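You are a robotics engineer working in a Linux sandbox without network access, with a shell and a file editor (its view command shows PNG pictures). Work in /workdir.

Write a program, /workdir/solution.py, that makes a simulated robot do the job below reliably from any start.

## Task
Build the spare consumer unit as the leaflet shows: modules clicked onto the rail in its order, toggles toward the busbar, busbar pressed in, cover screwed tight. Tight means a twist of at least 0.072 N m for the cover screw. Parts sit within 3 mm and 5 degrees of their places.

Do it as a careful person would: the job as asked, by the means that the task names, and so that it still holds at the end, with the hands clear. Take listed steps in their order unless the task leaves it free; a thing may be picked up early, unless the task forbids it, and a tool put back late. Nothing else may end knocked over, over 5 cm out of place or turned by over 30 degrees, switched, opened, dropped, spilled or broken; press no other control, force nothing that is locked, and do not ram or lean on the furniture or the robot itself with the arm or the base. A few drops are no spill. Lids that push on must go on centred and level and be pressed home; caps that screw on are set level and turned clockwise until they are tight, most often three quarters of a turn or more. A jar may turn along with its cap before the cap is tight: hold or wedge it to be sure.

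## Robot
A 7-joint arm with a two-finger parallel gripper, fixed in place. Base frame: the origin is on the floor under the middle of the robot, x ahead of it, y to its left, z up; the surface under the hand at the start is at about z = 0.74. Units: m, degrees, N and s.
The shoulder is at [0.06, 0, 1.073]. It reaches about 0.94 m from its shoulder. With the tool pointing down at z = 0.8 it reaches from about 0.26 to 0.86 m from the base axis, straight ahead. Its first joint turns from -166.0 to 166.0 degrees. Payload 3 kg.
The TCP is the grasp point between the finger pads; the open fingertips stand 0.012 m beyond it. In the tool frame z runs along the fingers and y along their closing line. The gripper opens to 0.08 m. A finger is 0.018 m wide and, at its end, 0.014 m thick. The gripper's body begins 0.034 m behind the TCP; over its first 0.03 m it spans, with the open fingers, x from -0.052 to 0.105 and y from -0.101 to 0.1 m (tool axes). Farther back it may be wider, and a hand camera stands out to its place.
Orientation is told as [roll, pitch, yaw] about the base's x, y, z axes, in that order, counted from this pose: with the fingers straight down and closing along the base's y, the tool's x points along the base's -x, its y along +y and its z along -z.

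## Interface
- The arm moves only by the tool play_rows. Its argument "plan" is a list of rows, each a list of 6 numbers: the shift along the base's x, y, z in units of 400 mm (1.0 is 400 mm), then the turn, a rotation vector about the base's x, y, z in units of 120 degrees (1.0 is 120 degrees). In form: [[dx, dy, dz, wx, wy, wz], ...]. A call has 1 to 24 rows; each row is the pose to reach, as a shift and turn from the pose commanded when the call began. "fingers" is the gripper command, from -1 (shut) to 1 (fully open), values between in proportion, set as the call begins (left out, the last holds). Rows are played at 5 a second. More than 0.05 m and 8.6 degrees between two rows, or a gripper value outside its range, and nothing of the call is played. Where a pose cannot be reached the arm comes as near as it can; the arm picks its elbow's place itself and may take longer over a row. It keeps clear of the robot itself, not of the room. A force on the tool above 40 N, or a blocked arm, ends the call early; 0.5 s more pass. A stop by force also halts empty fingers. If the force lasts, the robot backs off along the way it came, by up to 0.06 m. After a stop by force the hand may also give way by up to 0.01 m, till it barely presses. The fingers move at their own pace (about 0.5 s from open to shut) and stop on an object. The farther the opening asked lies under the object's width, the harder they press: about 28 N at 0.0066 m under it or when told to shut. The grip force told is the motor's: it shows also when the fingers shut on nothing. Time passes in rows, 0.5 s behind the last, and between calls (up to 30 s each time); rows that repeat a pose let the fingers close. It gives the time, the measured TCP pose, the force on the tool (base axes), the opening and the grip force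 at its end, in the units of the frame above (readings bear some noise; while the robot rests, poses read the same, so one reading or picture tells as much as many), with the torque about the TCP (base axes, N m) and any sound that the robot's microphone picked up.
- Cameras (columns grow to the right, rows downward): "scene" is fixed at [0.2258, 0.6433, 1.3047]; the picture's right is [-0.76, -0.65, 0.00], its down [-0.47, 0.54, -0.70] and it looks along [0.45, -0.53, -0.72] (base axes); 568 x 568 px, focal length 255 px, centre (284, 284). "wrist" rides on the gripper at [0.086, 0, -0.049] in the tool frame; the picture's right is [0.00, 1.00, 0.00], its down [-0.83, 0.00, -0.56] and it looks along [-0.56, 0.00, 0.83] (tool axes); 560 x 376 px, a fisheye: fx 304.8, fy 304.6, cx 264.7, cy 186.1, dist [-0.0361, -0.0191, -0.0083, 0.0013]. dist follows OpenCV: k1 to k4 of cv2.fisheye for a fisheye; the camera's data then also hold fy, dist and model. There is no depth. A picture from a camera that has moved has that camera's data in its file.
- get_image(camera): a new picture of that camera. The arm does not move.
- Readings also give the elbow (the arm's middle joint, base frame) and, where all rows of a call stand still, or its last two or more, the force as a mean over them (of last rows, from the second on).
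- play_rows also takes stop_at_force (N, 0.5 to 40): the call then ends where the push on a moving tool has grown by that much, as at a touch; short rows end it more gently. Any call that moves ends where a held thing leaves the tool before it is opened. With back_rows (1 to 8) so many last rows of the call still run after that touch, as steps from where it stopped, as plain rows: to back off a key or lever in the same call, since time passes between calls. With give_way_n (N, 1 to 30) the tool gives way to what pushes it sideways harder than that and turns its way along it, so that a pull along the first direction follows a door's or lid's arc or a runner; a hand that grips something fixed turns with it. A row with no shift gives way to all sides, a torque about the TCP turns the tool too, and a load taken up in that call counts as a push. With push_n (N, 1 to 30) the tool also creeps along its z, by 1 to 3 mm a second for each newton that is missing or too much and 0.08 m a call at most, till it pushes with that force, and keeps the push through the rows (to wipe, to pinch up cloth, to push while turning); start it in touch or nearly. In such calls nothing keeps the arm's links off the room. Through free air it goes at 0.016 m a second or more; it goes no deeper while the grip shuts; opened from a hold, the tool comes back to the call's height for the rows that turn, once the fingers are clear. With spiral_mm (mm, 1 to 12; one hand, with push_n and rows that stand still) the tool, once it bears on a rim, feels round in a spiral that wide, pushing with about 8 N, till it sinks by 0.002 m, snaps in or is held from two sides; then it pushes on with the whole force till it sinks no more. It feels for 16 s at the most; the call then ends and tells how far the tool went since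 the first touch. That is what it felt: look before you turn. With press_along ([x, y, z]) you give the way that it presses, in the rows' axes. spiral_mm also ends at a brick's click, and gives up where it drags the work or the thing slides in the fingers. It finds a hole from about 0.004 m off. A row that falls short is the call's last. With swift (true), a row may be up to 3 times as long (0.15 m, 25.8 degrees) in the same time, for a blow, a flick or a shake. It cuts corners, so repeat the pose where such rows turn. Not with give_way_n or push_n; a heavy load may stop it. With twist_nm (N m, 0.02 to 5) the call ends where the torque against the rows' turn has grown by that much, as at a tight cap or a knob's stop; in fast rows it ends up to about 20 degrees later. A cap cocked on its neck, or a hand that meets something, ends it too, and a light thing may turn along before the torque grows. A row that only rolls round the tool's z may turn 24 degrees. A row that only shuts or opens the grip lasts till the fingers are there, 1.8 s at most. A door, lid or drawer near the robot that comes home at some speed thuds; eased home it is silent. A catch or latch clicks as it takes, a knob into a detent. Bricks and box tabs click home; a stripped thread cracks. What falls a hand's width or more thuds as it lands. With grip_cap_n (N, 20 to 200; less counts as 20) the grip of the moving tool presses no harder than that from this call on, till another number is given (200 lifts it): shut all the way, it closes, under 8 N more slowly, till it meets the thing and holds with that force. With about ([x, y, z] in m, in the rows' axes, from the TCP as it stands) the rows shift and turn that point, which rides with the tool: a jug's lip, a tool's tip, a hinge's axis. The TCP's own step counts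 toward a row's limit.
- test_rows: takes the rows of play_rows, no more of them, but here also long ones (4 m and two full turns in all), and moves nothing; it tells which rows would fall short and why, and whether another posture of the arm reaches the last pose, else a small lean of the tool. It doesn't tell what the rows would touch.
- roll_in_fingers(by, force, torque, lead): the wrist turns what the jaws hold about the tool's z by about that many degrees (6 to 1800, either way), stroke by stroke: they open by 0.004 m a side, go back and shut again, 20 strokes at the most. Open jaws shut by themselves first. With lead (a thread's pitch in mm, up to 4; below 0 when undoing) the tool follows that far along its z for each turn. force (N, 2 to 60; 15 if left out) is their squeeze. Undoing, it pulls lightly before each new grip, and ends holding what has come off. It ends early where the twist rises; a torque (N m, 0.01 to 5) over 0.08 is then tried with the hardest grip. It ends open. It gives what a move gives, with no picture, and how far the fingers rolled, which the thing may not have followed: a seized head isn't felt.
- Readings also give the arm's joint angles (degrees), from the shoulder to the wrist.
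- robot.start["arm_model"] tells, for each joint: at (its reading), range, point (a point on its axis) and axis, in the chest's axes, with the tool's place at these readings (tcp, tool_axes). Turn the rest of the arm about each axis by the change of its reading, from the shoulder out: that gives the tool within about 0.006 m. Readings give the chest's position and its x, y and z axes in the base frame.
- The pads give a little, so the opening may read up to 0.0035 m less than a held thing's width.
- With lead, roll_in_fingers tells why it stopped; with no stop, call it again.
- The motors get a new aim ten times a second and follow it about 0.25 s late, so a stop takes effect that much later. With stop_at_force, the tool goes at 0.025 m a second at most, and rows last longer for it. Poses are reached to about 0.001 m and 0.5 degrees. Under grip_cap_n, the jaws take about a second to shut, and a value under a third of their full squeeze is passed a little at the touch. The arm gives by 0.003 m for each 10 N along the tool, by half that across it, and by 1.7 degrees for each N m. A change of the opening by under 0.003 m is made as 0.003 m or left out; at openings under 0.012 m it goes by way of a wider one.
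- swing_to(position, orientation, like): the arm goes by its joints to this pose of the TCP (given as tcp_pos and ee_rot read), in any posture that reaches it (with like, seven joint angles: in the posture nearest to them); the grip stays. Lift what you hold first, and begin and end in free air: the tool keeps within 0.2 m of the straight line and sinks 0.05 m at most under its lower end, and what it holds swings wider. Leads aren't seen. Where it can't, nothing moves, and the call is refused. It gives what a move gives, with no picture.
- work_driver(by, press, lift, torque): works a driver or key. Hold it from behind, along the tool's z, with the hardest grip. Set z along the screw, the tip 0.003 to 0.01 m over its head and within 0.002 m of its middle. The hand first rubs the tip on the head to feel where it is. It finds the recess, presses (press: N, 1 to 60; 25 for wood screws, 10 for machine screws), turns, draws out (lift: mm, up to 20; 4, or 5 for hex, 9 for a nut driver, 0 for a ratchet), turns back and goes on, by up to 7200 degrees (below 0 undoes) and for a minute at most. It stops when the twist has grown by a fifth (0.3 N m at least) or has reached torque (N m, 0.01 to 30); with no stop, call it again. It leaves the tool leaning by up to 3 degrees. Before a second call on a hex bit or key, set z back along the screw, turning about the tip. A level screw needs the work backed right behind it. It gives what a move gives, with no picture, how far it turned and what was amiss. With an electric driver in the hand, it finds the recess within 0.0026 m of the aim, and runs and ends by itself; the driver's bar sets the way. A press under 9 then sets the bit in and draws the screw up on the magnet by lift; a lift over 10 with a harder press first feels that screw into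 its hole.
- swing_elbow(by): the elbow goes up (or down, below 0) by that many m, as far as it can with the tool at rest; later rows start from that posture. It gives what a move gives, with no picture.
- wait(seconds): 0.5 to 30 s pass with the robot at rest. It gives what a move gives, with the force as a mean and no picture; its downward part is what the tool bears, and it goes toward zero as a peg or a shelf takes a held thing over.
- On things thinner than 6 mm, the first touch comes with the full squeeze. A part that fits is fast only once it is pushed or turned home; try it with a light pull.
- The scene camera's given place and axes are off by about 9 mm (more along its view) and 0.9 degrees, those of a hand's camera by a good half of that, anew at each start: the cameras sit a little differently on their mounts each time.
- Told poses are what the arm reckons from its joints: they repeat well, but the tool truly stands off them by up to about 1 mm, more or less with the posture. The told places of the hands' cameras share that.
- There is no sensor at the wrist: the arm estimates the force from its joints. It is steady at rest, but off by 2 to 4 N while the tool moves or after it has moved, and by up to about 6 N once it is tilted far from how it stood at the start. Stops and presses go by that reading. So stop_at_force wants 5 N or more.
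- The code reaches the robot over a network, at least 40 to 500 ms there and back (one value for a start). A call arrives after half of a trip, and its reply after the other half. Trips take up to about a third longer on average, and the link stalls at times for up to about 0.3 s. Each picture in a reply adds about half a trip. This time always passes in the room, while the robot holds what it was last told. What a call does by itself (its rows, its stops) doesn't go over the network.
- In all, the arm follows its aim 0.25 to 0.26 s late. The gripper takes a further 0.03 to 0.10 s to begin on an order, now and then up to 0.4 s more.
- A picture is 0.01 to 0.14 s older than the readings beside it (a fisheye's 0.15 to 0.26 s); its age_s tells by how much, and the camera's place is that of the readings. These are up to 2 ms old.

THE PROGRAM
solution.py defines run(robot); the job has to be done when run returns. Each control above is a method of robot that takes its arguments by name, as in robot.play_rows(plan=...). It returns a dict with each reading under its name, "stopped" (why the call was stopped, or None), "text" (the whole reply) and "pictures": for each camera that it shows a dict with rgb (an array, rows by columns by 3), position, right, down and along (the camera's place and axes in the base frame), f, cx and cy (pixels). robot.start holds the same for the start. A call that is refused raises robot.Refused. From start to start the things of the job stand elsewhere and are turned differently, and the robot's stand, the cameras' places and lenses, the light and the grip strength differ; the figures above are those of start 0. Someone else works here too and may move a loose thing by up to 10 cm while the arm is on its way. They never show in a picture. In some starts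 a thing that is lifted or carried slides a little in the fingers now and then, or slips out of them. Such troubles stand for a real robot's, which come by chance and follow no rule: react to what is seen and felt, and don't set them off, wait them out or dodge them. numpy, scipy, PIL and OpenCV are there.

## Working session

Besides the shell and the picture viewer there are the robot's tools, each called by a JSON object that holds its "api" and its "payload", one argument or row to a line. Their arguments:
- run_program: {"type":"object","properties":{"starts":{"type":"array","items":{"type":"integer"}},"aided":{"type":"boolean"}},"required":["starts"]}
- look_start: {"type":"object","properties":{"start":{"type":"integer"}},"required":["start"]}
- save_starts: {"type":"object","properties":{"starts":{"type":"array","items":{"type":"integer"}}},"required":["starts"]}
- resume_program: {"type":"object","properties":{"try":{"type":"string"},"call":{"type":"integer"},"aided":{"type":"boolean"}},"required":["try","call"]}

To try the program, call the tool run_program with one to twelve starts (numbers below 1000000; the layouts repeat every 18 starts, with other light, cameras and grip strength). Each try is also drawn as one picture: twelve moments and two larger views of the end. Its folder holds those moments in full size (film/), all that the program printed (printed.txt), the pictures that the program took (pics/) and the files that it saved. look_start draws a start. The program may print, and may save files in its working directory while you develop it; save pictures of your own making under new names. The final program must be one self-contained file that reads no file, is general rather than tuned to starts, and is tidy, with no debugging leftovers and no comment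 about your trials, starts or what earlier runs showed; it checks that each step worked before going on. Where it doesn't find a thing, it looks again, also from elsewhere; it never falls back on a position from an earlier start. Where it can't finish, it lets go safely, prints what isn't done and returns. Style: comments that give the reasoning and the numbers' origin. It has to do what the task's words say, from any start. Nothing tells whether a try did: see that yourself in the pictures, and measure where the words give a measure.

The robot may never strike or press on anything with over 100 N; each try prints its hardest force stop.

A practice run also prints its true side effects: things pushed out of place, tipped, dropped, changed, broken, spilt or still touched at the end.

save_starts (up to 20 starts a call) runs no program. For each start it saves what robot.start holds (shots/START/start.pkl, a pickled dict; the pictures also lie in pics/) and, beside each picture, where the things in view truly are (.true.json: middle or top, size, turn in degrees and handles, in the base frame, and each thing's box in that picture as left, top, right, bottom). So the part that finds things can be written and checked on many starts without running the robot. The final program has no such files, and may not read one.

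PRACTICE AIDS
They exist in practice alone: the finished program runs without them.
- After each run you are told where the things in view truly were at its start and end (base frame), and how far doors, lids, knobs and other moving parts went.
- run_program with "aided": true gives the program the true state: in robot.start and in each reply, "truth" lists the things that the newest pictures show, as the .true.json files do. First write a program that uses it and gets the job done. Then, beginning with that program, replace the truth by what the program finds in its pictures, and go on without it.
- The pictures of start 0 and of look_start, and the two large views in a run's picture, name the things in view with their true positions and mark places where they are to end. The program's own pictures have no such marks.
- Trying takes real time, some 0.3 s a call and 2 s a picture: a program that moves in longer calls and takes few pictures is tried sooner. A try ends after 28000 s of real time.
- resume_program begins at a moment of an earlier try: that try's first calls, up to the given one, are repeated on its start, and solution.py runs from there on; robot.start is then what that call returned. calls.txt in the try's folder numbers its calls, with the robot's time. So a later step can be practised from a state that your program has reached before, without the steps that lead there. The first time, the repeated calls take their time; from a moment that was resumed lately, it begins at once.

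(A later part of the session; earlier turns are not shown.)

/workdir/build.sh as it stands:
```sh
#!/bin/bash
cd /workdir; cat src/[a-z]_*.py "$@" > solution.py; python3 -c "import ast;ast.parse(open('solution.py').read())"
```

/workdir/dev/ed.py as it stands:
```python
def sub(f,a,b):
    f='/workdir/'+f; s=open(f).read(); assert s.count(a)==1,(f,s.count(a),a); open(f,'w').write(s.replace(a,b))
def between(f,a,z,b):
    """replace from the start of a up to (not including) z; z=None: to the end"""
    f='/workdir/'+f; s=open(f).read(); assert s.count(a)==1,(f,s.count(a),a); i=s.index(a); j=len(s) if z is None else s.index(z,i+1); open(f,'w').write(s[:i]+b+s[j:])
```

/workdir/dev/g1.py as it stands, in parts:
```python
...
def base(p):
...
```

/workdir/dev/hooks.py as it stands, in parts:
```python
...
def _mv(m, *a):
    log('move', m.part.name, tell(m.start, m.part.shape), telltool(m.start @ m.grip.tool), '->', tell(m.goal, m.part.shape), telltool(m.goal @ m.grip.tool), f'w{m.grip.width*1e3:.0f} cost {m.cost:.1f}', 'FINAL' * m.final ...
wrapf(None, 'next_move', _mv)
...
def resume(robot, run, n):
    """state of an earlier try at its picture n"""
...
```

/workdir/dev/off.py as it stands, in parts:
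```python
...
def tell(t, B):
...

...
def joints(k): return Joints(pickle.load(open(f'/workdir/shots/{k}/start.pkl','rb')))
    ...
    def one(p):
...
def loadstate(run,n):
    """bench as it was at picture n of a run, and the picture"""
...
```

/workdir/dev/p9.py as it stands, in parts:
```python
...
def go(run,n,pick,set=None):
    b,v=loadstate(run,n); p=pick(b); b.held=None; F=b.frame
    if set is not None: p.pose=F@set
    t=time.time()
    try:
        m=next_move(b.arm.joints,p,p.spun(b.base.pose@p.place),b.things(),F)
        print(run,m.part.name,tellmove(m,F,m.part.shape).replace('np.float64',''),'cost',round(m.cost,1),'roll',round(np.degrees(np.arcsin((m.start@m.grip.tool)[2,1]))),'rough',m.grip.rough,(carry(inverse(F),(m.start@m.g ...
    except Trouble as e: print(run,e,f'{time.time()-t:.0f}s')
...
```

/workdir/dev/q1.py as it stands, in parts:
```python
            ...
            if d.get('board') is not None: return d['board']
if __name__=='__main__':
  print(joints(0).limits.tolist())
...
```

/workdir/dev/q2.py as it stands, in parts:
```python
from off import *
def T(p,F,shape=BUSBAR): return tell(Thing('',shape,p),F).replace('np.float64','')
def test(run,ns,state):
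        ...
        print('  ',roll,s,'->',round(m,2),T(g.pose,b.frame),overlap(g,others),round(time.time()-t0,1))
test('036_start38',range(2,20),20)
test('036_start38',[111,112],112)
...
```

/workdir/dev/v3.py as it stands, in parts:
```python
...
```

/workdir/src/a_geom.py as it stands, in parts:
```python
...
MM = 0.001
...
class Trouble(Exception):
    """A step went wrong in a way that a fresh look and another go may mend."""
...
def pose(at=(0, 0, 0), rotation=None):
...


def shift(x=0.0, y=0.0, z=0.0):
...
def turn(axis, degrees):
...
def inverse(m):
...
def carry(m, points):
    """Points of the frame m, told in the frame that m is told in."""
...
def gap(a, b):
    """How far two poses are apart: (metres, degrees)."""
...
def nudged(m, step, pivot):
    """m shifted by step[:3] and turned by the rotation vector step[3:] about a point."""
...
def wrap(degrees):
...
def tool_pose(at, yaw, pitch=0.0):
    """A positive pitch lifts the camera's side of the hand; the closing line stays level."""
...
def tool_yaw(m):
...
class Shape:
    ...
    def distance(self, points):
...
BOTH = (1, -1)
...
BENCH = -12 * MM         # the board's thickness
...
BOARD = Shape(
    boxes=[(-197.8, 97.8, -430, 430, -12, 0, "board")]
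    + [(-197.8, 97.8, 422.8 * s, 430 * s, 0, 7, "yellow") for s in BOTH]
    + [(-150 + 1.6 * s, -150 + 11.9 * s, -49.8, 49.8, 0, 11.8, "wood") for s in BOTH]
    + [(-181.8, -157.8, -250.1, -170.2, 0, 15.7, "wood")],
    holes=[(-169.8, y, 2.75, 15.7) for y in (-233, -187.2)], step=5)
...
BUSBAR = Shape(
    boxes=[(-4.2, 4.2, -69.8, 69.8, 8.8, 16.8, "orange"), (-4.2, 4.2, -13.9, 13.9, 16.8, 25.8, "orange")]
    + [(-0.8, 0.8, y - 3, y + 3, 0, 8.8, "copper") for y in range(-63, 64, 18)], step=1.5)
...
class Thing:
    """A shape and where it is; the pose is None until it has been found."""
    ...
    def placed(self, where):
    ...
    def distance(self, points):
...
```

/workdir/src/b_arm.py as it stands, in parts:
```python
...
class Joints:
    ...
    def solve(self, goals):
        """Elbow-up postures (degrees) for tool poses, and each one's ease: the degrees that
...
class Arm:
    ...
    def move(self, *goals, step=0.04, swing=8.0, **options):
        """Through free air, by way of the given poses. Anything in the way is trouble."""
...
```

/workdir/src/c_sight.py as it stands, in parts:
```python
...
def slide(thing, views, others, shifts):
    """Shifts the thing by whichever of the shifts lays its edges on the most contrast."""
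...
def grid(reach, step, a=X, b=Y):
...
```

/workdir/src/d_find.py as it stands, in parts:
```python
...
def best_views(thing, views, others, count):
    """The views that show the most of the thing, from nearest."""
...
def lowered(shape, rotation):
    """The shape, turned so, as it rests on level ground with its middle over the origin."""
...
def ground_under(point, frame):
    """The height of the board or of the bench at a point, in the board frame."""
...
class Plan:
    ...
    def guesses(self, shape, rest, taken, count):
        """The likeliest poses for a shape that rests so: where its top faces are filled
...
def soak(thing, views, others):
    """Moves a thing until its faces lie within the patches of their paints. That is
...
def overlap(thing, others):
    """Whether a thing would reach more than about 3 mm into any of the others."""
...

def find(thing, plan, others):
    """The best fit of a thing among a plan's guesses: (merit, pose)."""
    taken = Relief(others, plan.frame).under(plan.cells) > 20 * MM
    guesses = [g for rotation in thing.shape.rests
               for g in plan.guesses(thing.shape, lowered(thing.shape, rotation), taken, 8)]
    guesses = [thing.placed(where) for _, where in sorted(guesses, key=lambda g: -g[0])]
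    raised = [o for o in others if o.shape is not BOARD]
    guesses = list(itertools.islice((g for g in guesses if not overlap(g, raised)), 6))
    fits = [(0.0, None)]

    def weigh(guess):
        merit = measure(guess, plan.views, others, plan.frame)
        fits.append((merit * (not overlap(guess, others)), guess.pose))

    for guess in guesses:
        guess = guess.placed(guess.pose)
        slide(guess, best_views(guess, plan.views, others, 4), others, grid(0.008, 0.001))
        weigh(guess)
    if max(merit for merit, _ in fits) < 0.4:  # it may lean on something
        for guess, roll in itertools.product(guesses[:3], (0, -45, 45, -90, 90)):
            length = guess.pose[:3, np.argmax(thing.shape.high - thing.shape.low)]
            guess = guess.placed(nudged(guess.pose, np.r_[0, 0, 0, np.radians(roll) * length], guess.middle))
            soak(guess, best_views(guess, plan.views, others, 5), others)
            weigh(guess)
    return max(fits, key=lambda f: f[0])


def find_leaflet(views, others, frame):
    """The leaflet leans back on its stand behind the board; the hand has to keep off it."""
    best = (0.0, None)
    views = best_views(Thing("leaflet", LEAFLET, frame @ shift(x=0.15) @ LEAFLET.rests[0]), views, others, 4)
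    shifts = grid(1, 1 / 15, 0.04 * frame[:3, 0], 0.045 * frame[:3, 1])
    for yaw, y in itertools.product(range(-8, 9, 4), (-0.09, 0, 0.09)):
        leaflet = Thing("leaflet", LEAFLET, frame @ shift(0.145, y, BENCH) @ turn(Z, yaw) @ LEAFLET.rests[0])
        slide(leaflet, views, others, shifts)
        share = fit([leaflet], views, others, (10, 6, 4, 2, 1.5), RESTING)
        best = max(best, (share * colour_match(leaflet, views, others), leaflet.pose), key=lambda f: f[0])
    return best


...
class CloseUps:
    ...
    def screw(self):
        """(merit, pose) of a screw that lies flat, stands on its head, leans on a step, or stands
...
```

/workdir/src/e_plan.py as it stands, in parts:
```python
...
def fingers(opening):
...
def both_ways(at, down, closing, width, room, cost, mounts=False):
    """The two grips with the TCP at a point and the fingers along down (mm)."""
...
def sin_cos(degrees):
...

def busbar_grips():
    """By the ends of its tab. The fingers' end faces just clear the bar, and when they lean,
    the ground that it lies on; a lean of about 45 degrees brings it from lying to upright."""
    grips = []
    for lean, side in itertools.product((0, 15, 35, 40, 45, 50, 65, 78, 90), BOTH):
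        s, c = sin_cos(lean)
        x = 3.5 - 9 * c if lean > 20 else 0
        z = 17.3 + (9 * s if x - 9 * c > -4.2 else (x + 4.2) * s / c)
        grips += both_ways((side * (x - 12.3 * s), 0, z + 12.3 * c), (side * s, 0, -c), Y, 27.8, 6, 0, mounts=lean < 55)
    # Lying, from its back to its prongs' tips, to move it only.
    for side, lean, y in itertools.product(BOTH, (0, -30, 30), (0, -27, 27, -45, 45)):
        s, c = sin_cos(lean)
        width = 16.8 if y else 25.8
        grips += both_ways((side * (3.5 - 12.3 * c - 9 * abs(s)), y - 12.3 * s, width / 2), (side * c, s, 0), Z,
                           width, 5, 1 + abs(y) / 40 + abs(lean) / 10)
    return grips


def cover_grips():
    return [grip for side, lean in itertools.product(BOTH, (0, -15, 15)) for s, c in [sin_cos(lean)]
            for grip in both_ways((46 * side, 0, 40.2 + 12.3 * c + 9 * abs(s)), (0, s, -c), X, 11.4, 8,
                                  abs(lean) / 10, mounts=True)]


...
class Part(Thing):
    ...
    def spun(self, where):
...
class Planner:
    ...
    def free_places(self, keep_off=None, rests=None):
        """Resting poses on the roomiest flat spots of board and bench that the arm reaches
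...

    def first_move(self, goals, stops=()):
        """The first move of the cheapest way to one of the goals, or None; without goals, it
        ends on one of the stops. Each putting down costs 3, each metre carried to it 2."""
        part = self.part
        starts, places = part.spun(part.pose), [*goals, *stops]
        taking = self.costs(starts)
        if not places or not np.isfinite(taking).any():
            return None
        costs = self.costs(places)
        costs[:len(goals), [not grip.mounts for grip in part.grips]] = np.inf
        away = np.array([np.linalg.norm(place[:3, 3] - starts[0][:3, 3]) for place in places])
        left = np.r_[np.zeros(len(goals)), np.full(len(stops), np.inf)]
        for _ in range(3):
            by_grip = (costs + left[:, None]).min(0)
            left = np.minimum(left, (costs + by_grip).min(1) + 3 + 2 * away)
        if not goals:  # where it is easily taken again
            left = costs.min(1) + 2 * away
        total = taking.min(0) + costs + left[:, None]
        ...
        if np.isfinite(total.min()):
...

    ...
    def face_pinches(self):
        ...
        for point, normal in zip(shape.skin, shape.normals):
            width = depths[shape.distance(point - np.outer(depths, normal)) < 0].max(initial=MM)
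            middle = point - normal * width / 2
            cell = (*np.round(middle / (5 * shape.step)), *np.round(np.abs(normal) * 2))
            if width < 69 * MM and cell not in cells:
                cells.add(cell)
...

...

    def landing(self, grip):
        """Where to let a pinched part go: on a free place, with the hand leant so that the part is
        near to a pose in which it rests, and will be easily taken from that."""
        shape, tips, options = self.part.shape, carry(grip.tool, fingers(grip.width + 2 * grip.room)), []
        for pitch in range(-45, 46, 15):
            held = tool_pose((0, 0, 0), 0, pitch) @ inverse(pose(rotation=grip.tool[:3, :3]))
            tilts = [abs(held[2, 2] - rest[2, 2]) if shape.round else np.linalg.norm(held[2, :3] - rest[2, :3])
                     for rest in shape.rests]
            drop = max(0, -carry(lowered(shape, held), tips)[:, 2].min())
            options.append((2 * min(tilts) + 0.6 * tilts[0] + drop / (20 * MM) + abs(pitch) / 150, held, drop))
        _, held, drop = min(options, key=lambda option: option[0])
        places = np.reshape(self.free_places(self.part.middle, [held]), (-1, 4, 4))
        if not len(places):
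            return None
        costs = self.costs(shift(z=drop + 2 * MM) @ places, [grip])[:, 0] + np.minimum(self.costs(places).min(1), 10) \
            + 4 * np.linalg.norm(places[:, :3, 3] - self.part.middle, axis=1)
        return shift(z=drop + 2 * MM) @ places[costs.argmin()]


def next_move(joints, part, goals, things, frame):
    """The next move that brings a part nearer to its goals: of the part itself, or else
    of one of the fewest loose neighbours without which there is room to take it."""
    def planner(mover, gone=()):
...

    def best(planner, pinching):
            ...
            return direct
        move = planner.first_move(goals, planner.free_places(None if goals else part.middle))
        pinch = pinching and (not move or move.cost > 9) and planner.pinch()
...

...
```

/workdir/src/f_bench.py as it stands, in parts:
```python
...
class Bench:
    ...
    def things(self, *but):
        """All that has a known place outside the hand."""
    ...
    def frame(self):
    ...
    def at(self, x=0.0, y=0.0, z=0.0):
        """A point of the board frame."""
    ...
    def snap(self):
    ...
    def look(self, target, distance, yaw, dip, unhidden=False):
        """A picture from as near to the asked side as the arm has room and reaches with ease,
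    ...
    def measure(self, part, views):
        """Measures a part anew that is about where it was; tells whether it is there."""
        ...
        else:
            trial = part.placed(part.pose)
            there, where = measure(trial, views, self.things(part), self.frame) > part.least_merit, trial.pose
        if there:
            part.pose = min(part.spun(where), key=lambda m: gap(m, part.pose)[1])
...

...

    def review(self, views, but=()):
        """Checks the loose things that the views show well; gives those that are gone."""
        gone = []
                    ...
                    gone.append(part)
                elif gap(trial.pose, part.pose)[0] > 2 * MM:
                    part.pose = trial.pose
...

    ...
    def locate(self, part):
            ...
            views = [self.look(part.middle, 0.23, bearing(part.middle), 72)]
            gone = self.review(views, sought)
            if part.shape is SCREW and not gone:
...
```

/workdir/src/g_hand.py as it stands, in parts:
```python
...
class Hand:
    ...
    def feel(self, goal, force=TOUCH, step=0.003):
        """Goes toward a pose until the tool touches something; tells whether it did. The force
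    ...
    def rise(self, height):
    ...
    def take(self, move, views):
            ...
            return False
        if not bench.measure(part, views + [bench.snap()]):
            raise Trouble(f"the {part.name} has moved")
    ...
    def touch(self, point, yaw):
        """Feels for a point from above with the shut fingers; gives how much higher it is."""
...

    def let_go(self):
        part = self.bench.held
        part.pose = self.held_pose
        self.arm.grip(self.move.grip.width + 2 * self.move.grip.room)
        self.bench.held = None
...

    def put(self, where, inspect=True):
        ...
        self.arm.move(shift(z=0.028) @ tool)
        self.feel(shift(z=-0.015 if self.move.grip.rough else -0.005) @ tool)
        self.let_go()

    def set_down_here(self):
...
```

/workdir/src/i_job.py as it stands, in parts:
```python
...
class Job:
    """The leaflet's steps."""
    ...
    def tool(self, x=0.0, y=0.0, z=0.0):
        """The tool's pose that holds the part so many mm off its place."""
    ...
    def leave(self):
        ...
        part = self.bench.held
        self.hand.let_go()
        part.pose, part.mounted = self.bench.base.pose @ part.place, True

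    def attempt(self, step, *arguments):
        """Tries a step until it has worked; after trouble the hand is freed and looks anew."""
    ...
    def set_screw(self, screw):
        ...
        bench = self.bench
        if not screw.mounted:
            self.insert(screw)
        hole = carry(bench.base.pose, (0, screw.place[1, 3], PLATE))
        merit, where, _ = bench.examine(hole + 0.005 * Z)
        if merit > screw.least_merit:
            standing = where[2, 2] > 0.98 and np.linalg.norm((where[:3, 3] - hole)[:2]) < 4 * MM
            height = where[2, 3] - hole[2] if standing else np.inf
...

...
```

```bash
cd /workdir; export OMP_NUM_THREADS=1; cp -r src src_036; cat > /tmp/e1.py <<'E'
from ed import *
f='src/e_plan.py'
between(f,'def busbar_grips():','def cover_grips():','''def busbar_grips():
    """By the ends of its tab. The fingers' end faces just clear the bar, and when they lean,
    the ground that it lies on. Leaning most, they get only half of the tab, so they go nearest."""
    grips = []
    for lean, side in itertools.product((0, 15, 25, 40, 45, 50, 55, 78, 90), BOTH):
        s, c = sin_cos(lean)
        x = 3.5 - 9 * c if lean > 20 else 0
        z = (17.3 if 30 < lean < 60 else 18.3) + (9 * s if x - 9 * c > -4.2 else (x + 4.2) * s / c)
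        grips += both_ways((side * (x - 12.3 * s), 0, z + 12.3 * c), (side * s, 0, -c), Y, 27.8, 6, 0, mounts=lean < 55)
    # Lying, from its back to its prongs' tips, to move it only. Of a leaning finger, the part
    # that is lower than the prongs lies 5 mm behind the middle of its end.
    for side, (lean, y) in itertools.product(BOTH, [(0, 0), *itertools.product((0, -30, 30), (-27, 27, -45, 45))]):
        s, c = sin_cos(lean)
        width = 16.8 if y else 25.8
        grips += both_ways((side * (3.5 - 12.3 * c - 9 * abs(s)), y + 5 * np.sign(lean) - 12.3 * s, width / 2),
                           (side * c, s, 0), Z, width, 5, 1 + abs(y) / 40 + abs(lean) / 10)
    return grips


''')
sub(f,'''    def first_move(self, goals, stops=()):''','''    def ladders(self):
        """A lying busbar has to be turned by 90 degrees, but at the unit the hand can lean by only
        25 with ease. So on its way it may lean on the board's edge like a ladder, prongs down."""
        places = []
        for side, y, tilt in itertools.product(BOTH, np.arange(-0.35, 0.36, 0.05), (24, 32) * (self.part.shape is BUSBAR)):
            s, c = sin_cos(tilt)
            edge = (BOARD.low if side > 0 else BOARD.high)[0]
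            place = self.frame @ shift(edge - side * (4.7 * MM - BENCH * s) / c, y, BENCH) @ turn(Y, side * tilt)
            if all(t.distance(carry(place, BUSBAR.edges[::9])).min() > 0.012 for t in self.others if t.shape is not BOARD):
                places.append(place)
        return places

    def enters_part(self, where, grip):
        """Whether the open fingers would come down on the part itself, as they may on a tilted one."""
        tips = carry(grip.tool, fingers(grip.width + 2 * grip.room)[::2])
        return any(self.part.shape.distance(tips + lift * where[2, :3]).min() < 0 for lift in np.arange(0, 0.02, 0.002))

    def first_move(self, goals, stops=()):''')
sub(f,'''        taking = self.costs(starts)
        if not places''','''        taking = self.costs(starts)
        for start, grip in np.argwhere(np.isfinite(taking)) if not part.shape.round else ():
            taking[start, grip] += 6 * self.enters_part(starts[start], part.grips[grip])
        if not places''')
sub(f,'''planner.first_move(goals, planner.free_places(None if goals else part.middle))''','''planner.first_move(goals, planner.free_places() + planner.ladders() if goals else planner.free_places(part.middle))''')
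between(f,'    def landing(self, grip):','def next_move(','''    def landing(self, grip):
        """Where to let a pinched part go: on a free place, with the hand leant so that the part is
        near to a pose in which it rests, and will be easily taken from that. Or None."""
        part, shape, options = self.part, self.part.shape, []
        tips = carry(grip.tool, fingers(grip.width + 2 * grip.room))
        for pitch, roll in itertools.product(range(-45, 46, 15), (0, -22, 22)):
            held = tool_pose((0, 0, 0), 0, pitch) @ turn(X, roll) @ inverse(pose(rotation=grip.tool[:3, :3]))
            tilts = [min(np.linalg.norm(held[2, :3] - spun[2, :3]) for spun in part.spun(rest)) for rest in shape.rests]
            drop = max(0, -carry(lowered(shape, held), tips)[:, 2].min())
            options.append((2 * min(tilts) + 0.6 * tilts[0] + drop / (20 * MM) + abs(pitch) / 150 + abs(roll) / 60, held, drop))
        for _, held, drop in sorted(options, key=lambda option: option[0])[:4]:
            places = np.reshape(self.free_places(part.middle, [held]), (-1, 4, 4))
            if len(places):
                costs = self.costs(shift(z=drop + 2 * MM) @ places, [grip])[:, 0] + np.minimum(self.costs(places).min(1), 10) \\
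                    + 4 * np.linalg.norm(places[:, :3, 3] - part.middle, axis=1)
                if np.isfinite(costs.min()):
                    return shift(z=drop + 2 * MM) @ places[costs.argmin()]
        return None


''')

f='src/d_find.py'
sub(f,'''def find(thing, plan, others):''','''def rolled_fits(thing, views, others, frame):
    """(merit, pose) of fits that begin with the thing rolled about its length, as it may lean."""
    length = thing.pose[:3, np.argmax(thing.shape.high - thing.shape.low)]
    for roll in np.radians(range(0, 360, 45)):
        trial = thing.placed(nudged(thing.pose, np.r_[0, 0, 0, roll * length], thing.middle))
        soak(trial, best_views(trial, views, others, 5), others)
        yield measure(trial, views, others, frame) * (not overlap(trial, others)), trial.pose


def find(thing, plan, others):''')
between(f,'''    fits = [(0.0, None)]

    def weigh(guess):''','''def find_leaflet''','''    fits = [(0.0, None)]
    for guess in guesses:
        trial = guess.placed(guess.pose)
        slide(trial, best_views(trial, plan.views, others, 4), others, grid(0.008, 0.001))
        fits.append((measure(trial, plan.views, others, plan.frame) * (not overlap(trial, others)), trial.pose))
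    if max(merit for merit, _ in fits) < 0.4:
        fits += [found for guess in guesses[:3] for found in rolled_fits(guess, plan.views, others, plan.frame)]
    return max(fits, key=lambda f: f[0])


''')

f='src/f_bench.py'
sub(f,'''            trial = part.placed(part.pose)
            there, where = measure(trial, views, self.things(part), self.frame) > part.least_merit, trial.pose
''','''            trial, others = part.placed(part.pose), self.things(part)
            merit, where = measure(trial, views, others, self.frame), trial.pose
            if merit < 0.5 and not part.shape.round:  # from afar, one way of leaning looks much like another
                fits = [(0.8 * merit, where) for merit, where in rolled_fits(part, views, others, self.frame)]
                merit, where = max([(merit, where), *fits], key=lambda f: f[0])
            there = merit > part.least_merit
''')
sub(f,'''    def review(self, views, but=()):
        """Checks the loose things that the views show well; gives those that are gone."""''','''    def review(self, views, but=(), wanted=None):
        """Checks the loose things that the views show well; gives those that are gone. Small
        changes are taken for the fit's error, except in the one that is wanted."""''')
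sub(f,'''                elif gap(trial.pose, part.pose)[0] > 2 * MM:''','''                elif part is wanted or gap(trial.pose, part.pose)[0] > 2 * MM:''')
sub(f,'''gone = self.review(views, sought)''','''gone = self.review(views, sought, part)''')

f='src/g_hand.py'
sub(f,'''        if not bench.measure(part, views + [bench.snap()]):''','''        views.append(bench.snap())
        if not bench.measure(part, views):''')
sub(f,'''        self.feel(shift(z=-0.015 if self.move.grip.rough else -0.005) @ tool)
        self.let_go()
''','''        self.feel(shift(z=-0.015 if self.move.grip.rough else -0.005) @ tool)
        self.let_go(None if self.move.grip.rough else where)
''')
sub(f,'''    def let_go(self):
        part = self.bench.held
        part.pose = self.held_pose
''','''    def let_go(self, where=None):
        self.bench.held.pose = self.held_pose if where is None else where
''')
f='src/i_job.py'
sub(f,'''        self.hand.let_go()
        part.pose, part.mounted = self.bench.base.pose @ part.place, True
''','''        self.hand.let_go(self.bench.base.pose @ part.place)
        part.mounted = True
''')
between(f,'''        if merit > screw.least_merit:
            standing''','''        if not screw.mounted:
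            raise Trouble("the screw doesn't stand''','''        where, height = where if merit > screw.least_merit else None, np.inf
        # The pictures tell a screw that has fallen over, but its height only to 6 mm.
        if where is None or abs(where[2, 2]) > 0.9 and np.linalg.norm((where[:3, 3] - hole)[:2]) < 4 * MM:
            height = 0.0085 + self.hand.touch(hole + 0.0085 * Z, bench.heading + 90)
            self.hand.rise(0.04)
        screw.mounted = bool(0.0025 < height < 0.0115)
        screw.pose = pose(hole + np.clip(height, 0.004, 0.0085) * Z) if screw.mounted else where
''')
E
PYTHONPATH=dev python3 /tmp/e1.py; grep -n "let_go\|\.take(" src/*.py; cat > dev/q3.py <<'E'
from off import *
def T(p,F,shape=BUSBAR): return tell(Thing('',shape,p),F).replace('np.float64','').replace('-0.0','0').replace('0.0,','0,')
def tt(t,F):
    t=inverse(F)@t; return f"y{wrap(tool_yaw(t)):.0f} p{np.degrees(np.arcsin(t[2,0])):.0f} r{np.degrees(np.arcsin(t[2,1])):.0f}"
def plan(b,p,name):
    F=b.frame; print(name,T(p.pose,F,p.shape))
    for k in range(6):
        t=time.time()
        try: m=next_move(b.arm.joints,p,p.spun(b.base.pose@p.place),b.things(),F)
        except Trouble as e: print('   ',e); return
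        e=b.arm.joints.solve([m.start@m.grip.tool,m.goal@m.grip.tool])[1].round()
        print('   ',m.part.name,tt(m.start@m.grip.tool,F),'->',T(m.goal,F,m.part.shape),tt(m.goal@m.grip.tool,F),f'w{m.grip.width*1e3:.0f} cost {m.cost:.1f}',e,'rough'*m.grip.rough,f'{time.time()-t:.0f}s',flush=True)
        if m.final: return
        m.part.pose=m.goal
        if m.grip.rough:
            l=inverse(F)@m.goal; r=min((s for r in m.part.shape.rests for s in m.part.spun(r)),key=lambda r:np.linalg.norm(r[2,:3]-l[2,:3]))
            sp=l[:3,:3]@r[:3,:3].T
            m.part.pose=F@pose((*carry(l,m.part.shape.middle)[:2],ground_under(m.part.middle,F)))@turn(Z,np.degrees(np.arctan2(sp[1,0]-sp[0,1],sp[0,0]+sp[1,1])))@lowered(m.part.shape,r)
def built(run,n=24):
    b,v=loadstate(run,n); b.held=None
    for m in b.modules: m.pose,m.mounted=b.base.pose@m.place,True
    return b
if __name__=='__main__':
    for run in sys.argv[1:]:
        b=built(run)
        if run=='036_start38': b.busbar.pose=b.frame@pose((-.2027,.2767,.0012))@turn(Y,140)@pose(-BUSBAR.middle)
        plan(b,b.busbar,run)
E
(./o q3.py 036_start38 036_start57 036_start60 036_start47 > /tmp/a1 2>&1 &  ./o q3.py 036_start44 036_start53 036_start55 034_start41 034_start36 034_start45 > /tmp/a2 2>&1; wait); cat /tmp/a1 /tmp/a2
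```

```text
src/g_hand.py:81:            elif self.take(move, views):
src/g_hand.py:121:                self.let_go()
src/g_hand.py:205:    def let_go(self, where=None):
src/g_hand.py:219:        self.let_go(None if self.move.grip.rough else where)
src/g_hand.py:226:            self.let_go()
src/h_driver.py:85:        hand.let_go()
src/i_job.py:31:        self.hand.let_go(self.bench.base.pose @ part.place)
src/i_job.py:214:            self.driver.take()
src/i_job.py:225:            self.driver.take()
036_start38 (-202.7,276.7,1.2) up[-0.64, 0, -0.77] yaw-180
    busbar y150 p0 r-0 -> (-30,270,31.0) up[-0.92, -0.35, -0.15] yaw82 y150 p45 r-0 w74 cost 8.3 [48. 42.] rough 5s
    busbar y171 p-12 r0 -> (-204.0,350,-1.1) up[-0.53, 0, 0.85] yaw0 y-180 p46 r0 w28 cost 4.5 [48. 20.]  2s
    busbar y0 p7 r-0 -> (-35.5,9.0,54.7) up[0, 0, 1.0] yaw0 y0 p-25 r-0 w28 cost 0.3 [60. 21.]  0s
036_start57 (-162.8,89.8,4.2) up[-1.0, 0, 0.0] yaw66
    busbar y66 p0 r-0 -> (-140,240,4.2) up[-1.0, 0, 0.0] yaw120 y120 p0 r-0 w26 cost 10.6 [34. 58.]  2s
    busbar y30 p40 r-0 -> (-204.0,300,-1.1) up[-0.53, 0, 0.85] yaw-0 y0 p-18 r-0 w28 cost 4.2 [36. 23.]  2s
    busbar y-180 p-7 r0 -> (-35.5,9.0,54.7) up[0, 0, 1.0] yaw-0 y-180 p25 r0 w28 cost 0.3 [61. 26.]  0s
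036_start60 (-116.5,85.8,4.2) up[-1.0, 0, 0.0] yaw111
    busbar y111 p30 r-0 -> (-140,240,4.2) up[-1.0, 0, 0.0] yaw120 y120 p30 r-0 w17 cost 18.6 [50. 58.]  2s
    busbar y30 p40 r-0 -> (-204.0,300,-1.1) up[-0.53, 0, 0.85] yaw0 y0 p-18 r-0 w28 cost 4.2 [42. 22.]  2s
    busbar y0 p7 r-0 -> (-35.5,9.0,54.7) up[0, 0, 1.0] yaw0 y0 p-25 r-0 w28 cost 0.3 [58. 23.]  0s
036_start47 (-207.9,-103.5,2.1) up[-0.97, 0.13, -0.19] yaw-59
    busbar y31 p-11 r-7 -> (-150,180,4.2) up[-1.0, 0, 0.0] yaw-120 y-30 p0 r0 w28 cost 9.0 [13. 49.]  2s
    busbar y150 p40 r-0 -> (-204.0,200,-1.1) up[-0.53, 0, 0.85] yaw0 y0 p-18 r0 w28 cost 4.2 [33. 19.]  2s
    busbar y0 p7 r0 -> (-35.5,9.0,54.7) up[0, 0, 1.0] yaw0 y0 p-25 r0 w28 cost 0.3 [48. 35.]  0s
036_start44 (-208.3,47.5,0.7) up[-0.94, 0.11, 0.32] yaw73
    busbar y-17 p26 r6 -> (-204.0,50,-1.1) up[-0.53, 0, 0.85] yaw0 y0 p-13 r0 w28 cost 4.7 [45. 31.]  2s
    busbar y0 p7 r0 -> (-35.5,9.0,54.7) up[0, 0, 1.0] yaw0 y0 p-25 r0 w28 cost 0.3 [37. 39.]  0s
036_start53 (-187.3,104.1,4.2) up[-1.0, 0, 0] yaw99
    busbar y9 p35 r-0 -> (-204.0,300,-1.1) up[-0.53, 0, 0.85] yaw-0 y0 p-23 r0 w28 cost 5.4 [53. 21.]  2s
    busbar y0 p7 r0 -> (-35.5,9.0,54.7) up[0, 0, 1.0] yaw-0 y0 p-25 r0 w28 cost 0.3 [60. 34.]  0s
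036_start55 (-147.5,-94.4,4.2) up[-1.0, 0, 0] yaw-28
    busbar y62 p-12 r-0 -> (-204.0,300,-1.1) up[-0.53, 0, 0.85] yaw-0 y-180 p46 r0 w28 cost 6.0 [32. 18.]  2s
    busbar y0 p7 r-0 -> (-35.5,9.0,54.7) up[0, 0, 1.0] yaw-0 y0 p-25 r-0 w28 cost 0.3 [56. 39.]  0s
034_start41 (-174.2,-70.5,4.2) up[-1.0, 0, 0.0] yaw121
    busbar y-149 p0 r-0 -> (-204.0,350,-1.1) up[-0.53, 0, 0.85] yaw-0 y-180 p58 r0 w28 cost 6.6 [18. 19.]  2s
    busbar y0 p7 r-0 -> (-35.5,9.0,54.7) up[0, 0, 1.0] yaw-0 y0 p-25 r-0 w28 cost 0.3 [55. 20.]  0s
034_start36 (-148.9,-67.0,4.2) up[-1.0, 0, 0] yaw-6
    busbar y-6 p-0 r0 -> (-140,240,4.2) up[-1.0, 0, 0.0] yaw-120 y-120 p0 r-0 w17 cost 12.3 [20. 20.]  2s
    busbar y150 p40 r-0 -> (-204.0,250,-1.1) up[-0.53, 0, 0.85] yaw-0 y0 p-18 r0 w28 cost 4.2 [54. 23.]  2s
    busbar y0 p7 r0 -> (-35.5,9.0,54.7) up[0, 0, 1.0] yaw-0 y0 p-25 r0 w28 cost 0.3 [61. 23.]  0s
034_start45 (-189.6,-21.0,5.8) up[-0.99, 0, 0.14] yaw-85
    busbar y5 p-4 r-0 -> (-204.0,350,-1.1) up[-0.53, 0, 0.85] yaw-0 y-180 p46 r0 w28 cost 4.9 [30. 18.]  2s
    busbar y0 p7 r-0 -> (-35.5,9.0,54.7) up[0, 0, 1.0] yaw-0 y0 p-25 r-0 w28 cost 0.3 [52. 37.]  0s
```

```bash
cd /workdir; export OMP_NUM_THREADS=1; cat > /tmp/e1.py <<'E'
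from ed import *
f='src/e_plan.py'
sub(f,'''            width = depths[shape.distance(point - np.outer(depths, normal)) < 0].max(initial=MM)
''','''            solid = depths[shape.distance(point - np.outer(depths, normal)) < 0]
            width = solid.max(initial=MM)
''')
sub(f,'''            if width < 69 * MM and cell not in cells:''','''            if width < min(69, 1.5 * len(solid)) * MM and cell not in cells:''')
E
PYTHONPATH=dev python3 /tmp/e1.py; ./o q3.py 036_start38; cat dev/t11.py; ls dev/t*.py; cat src/j_run.py; grep -n "" runs/036_start57/calls.txt | awk '/ 81[6-9]\.| 82[0-3]\./' | head -20; head -3 runs/036_start57/calls.txt
```

```text
036_start38 (-202.7,276.7,1.2) up[-0.64, 0, -0.77] yaw-180
    busbar y-90 p0 r16 -> (-30,270,16.5) up[-0.72, 0, -0.69] yaw60 y-120 p0 r22 w26 cost 8.3 [36. 42.] rough 4s
    busbar y150 p-12 r0 -> (-204.0,350,-1.1) up[-0.53, 0, 0.85] yaw0 y-180 p46 r0 w28 cost 4.5 [50. 20.]  2s
    busbar y0 p7 r-0 -> (-35.5,9.0,54.7) up[0, 0, 1.0] yaw0 y0 p-25 r-0 w28 cost 0.3 [60. 21.]  0s


def run(robot):
    arm = Arm(robot); b = Bench(arm); hand = Hand(b); job = Job(hand)
    try:
        job.attempt(b.get_to_know)
        log('mount', (b.mount.error*1000).round(1), 'base', b.frame[:3,3].round(4), round(b.heading,2), 'screws', [tell(s.pose, SCREW) for s in b.screws])
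        for s in b.screws: job.attempt(job.rescue, s)
        job.attempt(job.mount_cover)
        for step, screw in itertools.product((job.set_screw, job.tighten), b.screws):
            job.attempt(step, screw)
        job.attempt(job.return_driver)
        b.look(b.at(z=.05), .25, b.heading, 70)
    except Trouble as e:
        print('TROUBLE', e)
    print([s.mounted + s.tight for s in b.screws], 'cpu', round(time.process_time()), 'clock', arm.reply['clock'])
dev/t1.py
dev/t10.py
dev/t11.py
dev/t2.py
dev/t3.py
dev/t4.py
dev/t5.py
dev/t6.py
dev/t7.py
dev/t8.py
dev/t9.py


def run(robot):
    job = Job(Hand(Bench(Arm(robot))))
    try:
        job.build()
    except Exception as error:  # whatever it was, the hand must not be left holding a part
        print(f"Gave up: {error}.")
        job.give_up()
    undone = job.undone()
    print("Not done: " + ", ".join(undone) + "." if undone else "The unit is built and both screws are tight.")
490:490 816.0 s play_rows
491:491 817.4 s play_rows
492:492 819.3 s play_rows
493:493 819.8 s test_rows
494:494 823.0 s play_rows
495:495 823.3 s get_image
1 4.0 s play_rows
2 4.3 s get_image
3 8.3 s play_rows
```

```bash
cd /workdir; cat > dev/t12.py <<'E'


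def run(robot):
    import os
    k = int(os.getcwd().split('start')[-1])
    run_, n = {57: ('036_start57', 84), 38: ('036_start38', 111), 60: ('036_start60', 69)}[k]
    arm, b, hand = resume(robot, run_, n); job = Job(hand)
    arm.heard['snap'] = 9
    try:
        job.attempt(job.mount_busbar)
        b.look(b.at(z=.05), .25, b.heading, 70)
    except Trouble as e:
        print('TROUBLE', e)
    print('cpu', round(time.process_time()), 'clock', arm.reply['clock'])
E
./build.sh dev/hooks.py dev/t12.py; grep -n "v111\|v110" runs/036_start38/log.txt | cut -c1-120 | head; awk '/get_image/{n++; if(n==111) print prev, $0} {prev=$0}' runs/036_start38/calls.txt; awk '/get_image/{n++; if(n==84) print prev, $0} {prev=$0}' runs/036_start57/calls.txt; awk '/get_image/{n++; if(n==69) print prev, $0} {prev=$0}' runs/036_start60/calls.txt
```

```text
280:[884s v110]   measure busbar 2 0.23 (-209.0,277.1,5.4) up[-0.9, 0.0, 0.44] yaw-89.9
281:[884s v110] take False w 0.0399
282:[884s v110] mount_busbar TROUBLE the busbar can't be brought into a good grip
283:[886s v110] freed
284:[892s v111] move busbar (-209.0,277.1,5.4) up[-0.9, 0.0, 0.44] yaw-89.9 (-217.0,277.1,22.3) y0 p-14 -> (-35.4,9.3,54
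622 892.1 s play_rows 623 892.2 s get_image
494 823.0 s play_rows 495 823.3 s get_image
428 659.2 s play_rows 429 659.5 s get_image
```

{"api": "resume_program", "payload": {
  "try": "036_start57",
  "call": 494
}}

```text
start 57: the program ran to its end; ended at 998 s after 113 calls; force stops 0; side effects: none; picture: runs/037_start57/film.png
truly, at the start (base frame, m): front cover middle [0.674, -0.136, 0.778], turned 167.0 degrees; main switch middle [0.687, 0.458, 0.77], turned -6.0 degrees; safety switch middle [0.613, 0.53, 0.79], turned -90.0 degrees; forty amp breaker middle [0.483, 0.495, 0.79], turned -90.0 degrees; thirty-two amp breaker middle [0.613, 0.39, 0.79], turned -90.0 degrees; sixteen amp breaker middle [0.483, 0.585, 0.79], turned -90.0 degrees; sixteen amp breaker middle [0.483, 0.395, 0.79], turned -90.0 degrees; six amp breaker middle [0.483, 0.445, 0.79], turned -90.0 degrees; six amp breaker middle [0.613, 0.59, 0.79], turned -90.0 degrees; blank module middle [0.407, 0.516, 0.761], turned 144.0 degrees; busbar middle [0.435, 0.29, 0.756], turned 66.0 degrees; cover screw middle [0.483, 0.143, 0.756], turned 19.0 degrees; cover screw middle [0.435, -0.127, 0.756], turned 139.0 degrees
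truly, at the end (base frame, m): front cover middle [0.674, -0.136, 0.778], turned 167.0 degrees; main switch middle [0.598, 0.119, 0.797], turned -90.0 degrees; safety switch middle [0.598, 0.155, 0.797], turned -90.0 degrees; forty amp breaker middle [0.598, 0.182, 0.797], turned -90.0 degrees; thirty-two amp breaker middle [0.598, 0.2, 0.797], turned -90.0 degrees; sixteen amp breaker middle [0.598, 0.236, 0.797], turned -90.0 degrees; sixteen amp breaker middle [0.598, 0.218, 0.797], turned -90.0 degrees; six amp breaker middle [0.598, 0.254, 0.797], turned -90.0 degrees; six amp breaker middle [0.598, 0.272, 0.796], turned -90.0 degrees; blank module middle [0.598, 0.29, 0.793], turned -90.0 degrees; busbar middle [0.563, 0.21, 0.807], turned 90.0 degrees; cover screw middle [0.437, -0.18, 0.755], turned 161.0 degrees; cover screw middle [0.435, -0.128, 0.755], turned -167.0 degrees; consumer unit base middle [0.598, 0.2, 0.787], turned -90.0 degrees; consumer unit board middle [0.548, 0.2, 0.754], turned -90.0 degrees; consumer unit leaflet middle [0.85, 0.2, 0.873], turned -90.0 degrees
cpu 13 clock 997.0
```

```bash
cd /workdir; export OMP_NUM_THREADS=1; W=210 ./lg 037_start57 0 9999 "XXX"; ./o v3.py 110 037_start57:4,5,6,7,8,9,10,11:busbar
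```

```text
[825s v1] move busbar (-162.3,90.3,4.2) up[-1.0, -0.0, 0.0] yaw65.7 (-162.3,90.3,13.0) y66 p0 -> (-140.0,240.0,4.2) up[-1.0, -0.0, 0.0] yaw120.0 (-140.0,240.0,13.0) y120 p0 w26 cost 10.6 
[832s v2]   measure busbar 2 0.53 (-162.7,90.4,4.2) up[-1.0, 0.0, 0.0] yaw65.7
[836s v2]   feel False (-162.5,90.9,18.0) y66 p0 F [-1.1 -0.4 -1.1]
[840s v2]   feel True (-162.7,90.3,12.0) y66 p-0 F [ 0.3 -0.5  0. ]
[844s v2]   lowered (-162.7,90.4,3.9) up[-1.0, 0.0, 0.0] yaw65.7 (-162.4,90.7,12.9) y66 p0
[846s v3]   sighting 0.75 [-0.5  0.4 -0.6] [-0.1 -0.1  0.3]
[848s v3] take True w 0.0253
[851s v4]   sighting 0.74 [ 0.4 -0.1 -0.4] [-0.4  0.1  0.4]
[851s v4] inspect 0.74 slid 1.1 [ 0.  0. -0.] [0. 0. 0.]
[858s v4]   feel True (-151.2,234.3,3.8) up[-1.0, 0.0, 0.0] yaw119.9 F [ 0.9 -0.6  0.1]
[866s v5] move busbar (-139.3,240.7,4.2) up[-1.0, -0.0, 0.0] yaw119.7 (-126.6,247.9,15.9) y30 p40 -> (-204.0,300.0,-1.1) up[-0.53, -0.0, 0.85] yaw-0.0 (-206.2,300.0,17.5) y0 p-18 w28 cost 4.2 
[873s v6]   measure busbar 2 0.62 (-139.4,240.7,4.2) up[-1.0, 0.0, 0.0] yaw119.7
[877s v6]   feel False (-126.9,248.0,21.4) y30 p40 F [-0.8 -1.3  1.5]
[882s v6]   feel True (-126.9,247.3,14.9) y29 p40 F [ 0.6 -1.2  2.1]
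[885s v6]   lowered (-139.4,240.7,3.8) up[-1.0, 0.0, 0.0] yaw119.7 (-126.9,248.1,15.2) y29 p40
[887s v7]   sighting 0.79 [ 1.4  0.5 -0.2] [ 0.1 -1.3 -0.5]
[889s v7] take True w 0.0267
[893s v8]   sighting 0.68 [ 5.1  0.3 -1.9] [ -0.  -10.6  -0.3]
[893s v8] inspect 0.68 slid 2.4 [ 3.6 -0.2 -2. ] [-0.2 -9.3  0.2]
[900s v8]   feel True (-211.6,299.9,-9.7) up[-0.53, 0.0, 0.85] yaw0.4 F [-1.1 -0.8 -0.3]
[907s v9]   measure busbar 1 0.13 (-205.1,300.4,-1.1) up[-0.53, 0.0, 0.85] yaw0.0
[907s v9] gone ['busbar']
[924s v13] find busbar 0.42 (-206.2,300.5,-2.3) up[-0.7, 0.0, 0.71] yaw90.0
[932s v14] move busbar (-206.2,300.5,-2.3) up[-0.7, 0.0, 0.71] yaw90.0 (-201.7,300.4,16.2) y-180 p-20 -> (-35.3,9.1,54.7) yaw-0.0 (-45.2,9.1,71.0) y180 p25 w28 cost 0.4 FINAL
[940s v15]   measure busbar 2 0.44 (-206.1,300.5,-2.1) up[-0.69, -0.0, 0.72] yaw0.1
[940s v15]   measure busbar 2 0.2 (-200.5,299.4,2.7) up[-0.78, 0.0, 0.63] yaw90.1
[940s v15]   measure busbar 2 0.2 (-200.2,300.0,2.7) up[-0.71, -0.0, 0.71] yaw90.0
[940s v15]   measure busbar 2 0.0 (-205.2,300.4,-0.7) up[-0.6, -0.03, -0.8] yaw-177.0
[940s v15]   measure busbar 2 0.0 (-202.9,299.6,-3.1) up[0.24, 0.0, -0.97] yaw-180.0
[940s v15]   measure busbar 2 0.17 (-201.2,298.7,2.9) up[0.86, 0.0, -0.52] yaw90.0
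[940s v15]   measure busbar 2 0.0 (-201.3,301.7,-2.7) up[0.98, 0.05, -0.17] yaw90.6
[940s v15]   measure busbar 2 0.0 (-199.8,300.4,-5.4) up[0.92, -0.0, -0.39] yaw90.0
[940s v15]   measure busbar 2 0.26 (-204.9,300.7,-0.5) up[-0.8, -0.03, 0.6] yaw92.1
[944s v15]   feel False (-201.8,300.3,16.9) y-180 p-19 F [-0.9 -1.3 -0.6]
[948s v15]   lowered (-206.1,300.5,-2.1) up[-0.69, -0.0, 0.72] yaw0.1 (-201.8,300.5,16.8) y-179 p-19
[950s v16]   sighting 0.91 [-0.6 -0.4  0.6] [-0.2 -0.4  0.1]
[952s v16] take True w 0.0267
[956s v17]   sighting 0.69 [-0.4 -0.7  0.2] [-0.2  1.   0.2]
[956s v17] inspect 0.69 slid 0.9 [-0.  0.  0.] [0. 0. 0.]
[956s v17]   align (-0.0,0.3,0.0) yaw-0.0
[959s v17]   feel False (-35.6,9.2,54.6) yaw-0.1 F [ 0.6 -0.4  0.2]
[968s v17]   feel True (-35.2,8.8,43.5) yaw-0.2 F [-0.1 -0.7  0.8]
[986s v17]   feel True (-35.7,10.0,81.3) y-0 p0 F [-0.5 -0.8  0.6]
[986s v17]   touch 1.4
[992s v17]     ! heard: snap F [-2.  -0.8 21.1] w 0.0 q 
[993s v17]   press True (-36.3,9.5,80.2) y0 p-0 F [0.3 0.4 0.3]
[994s v17] DONE mount_busbar catches 10
```

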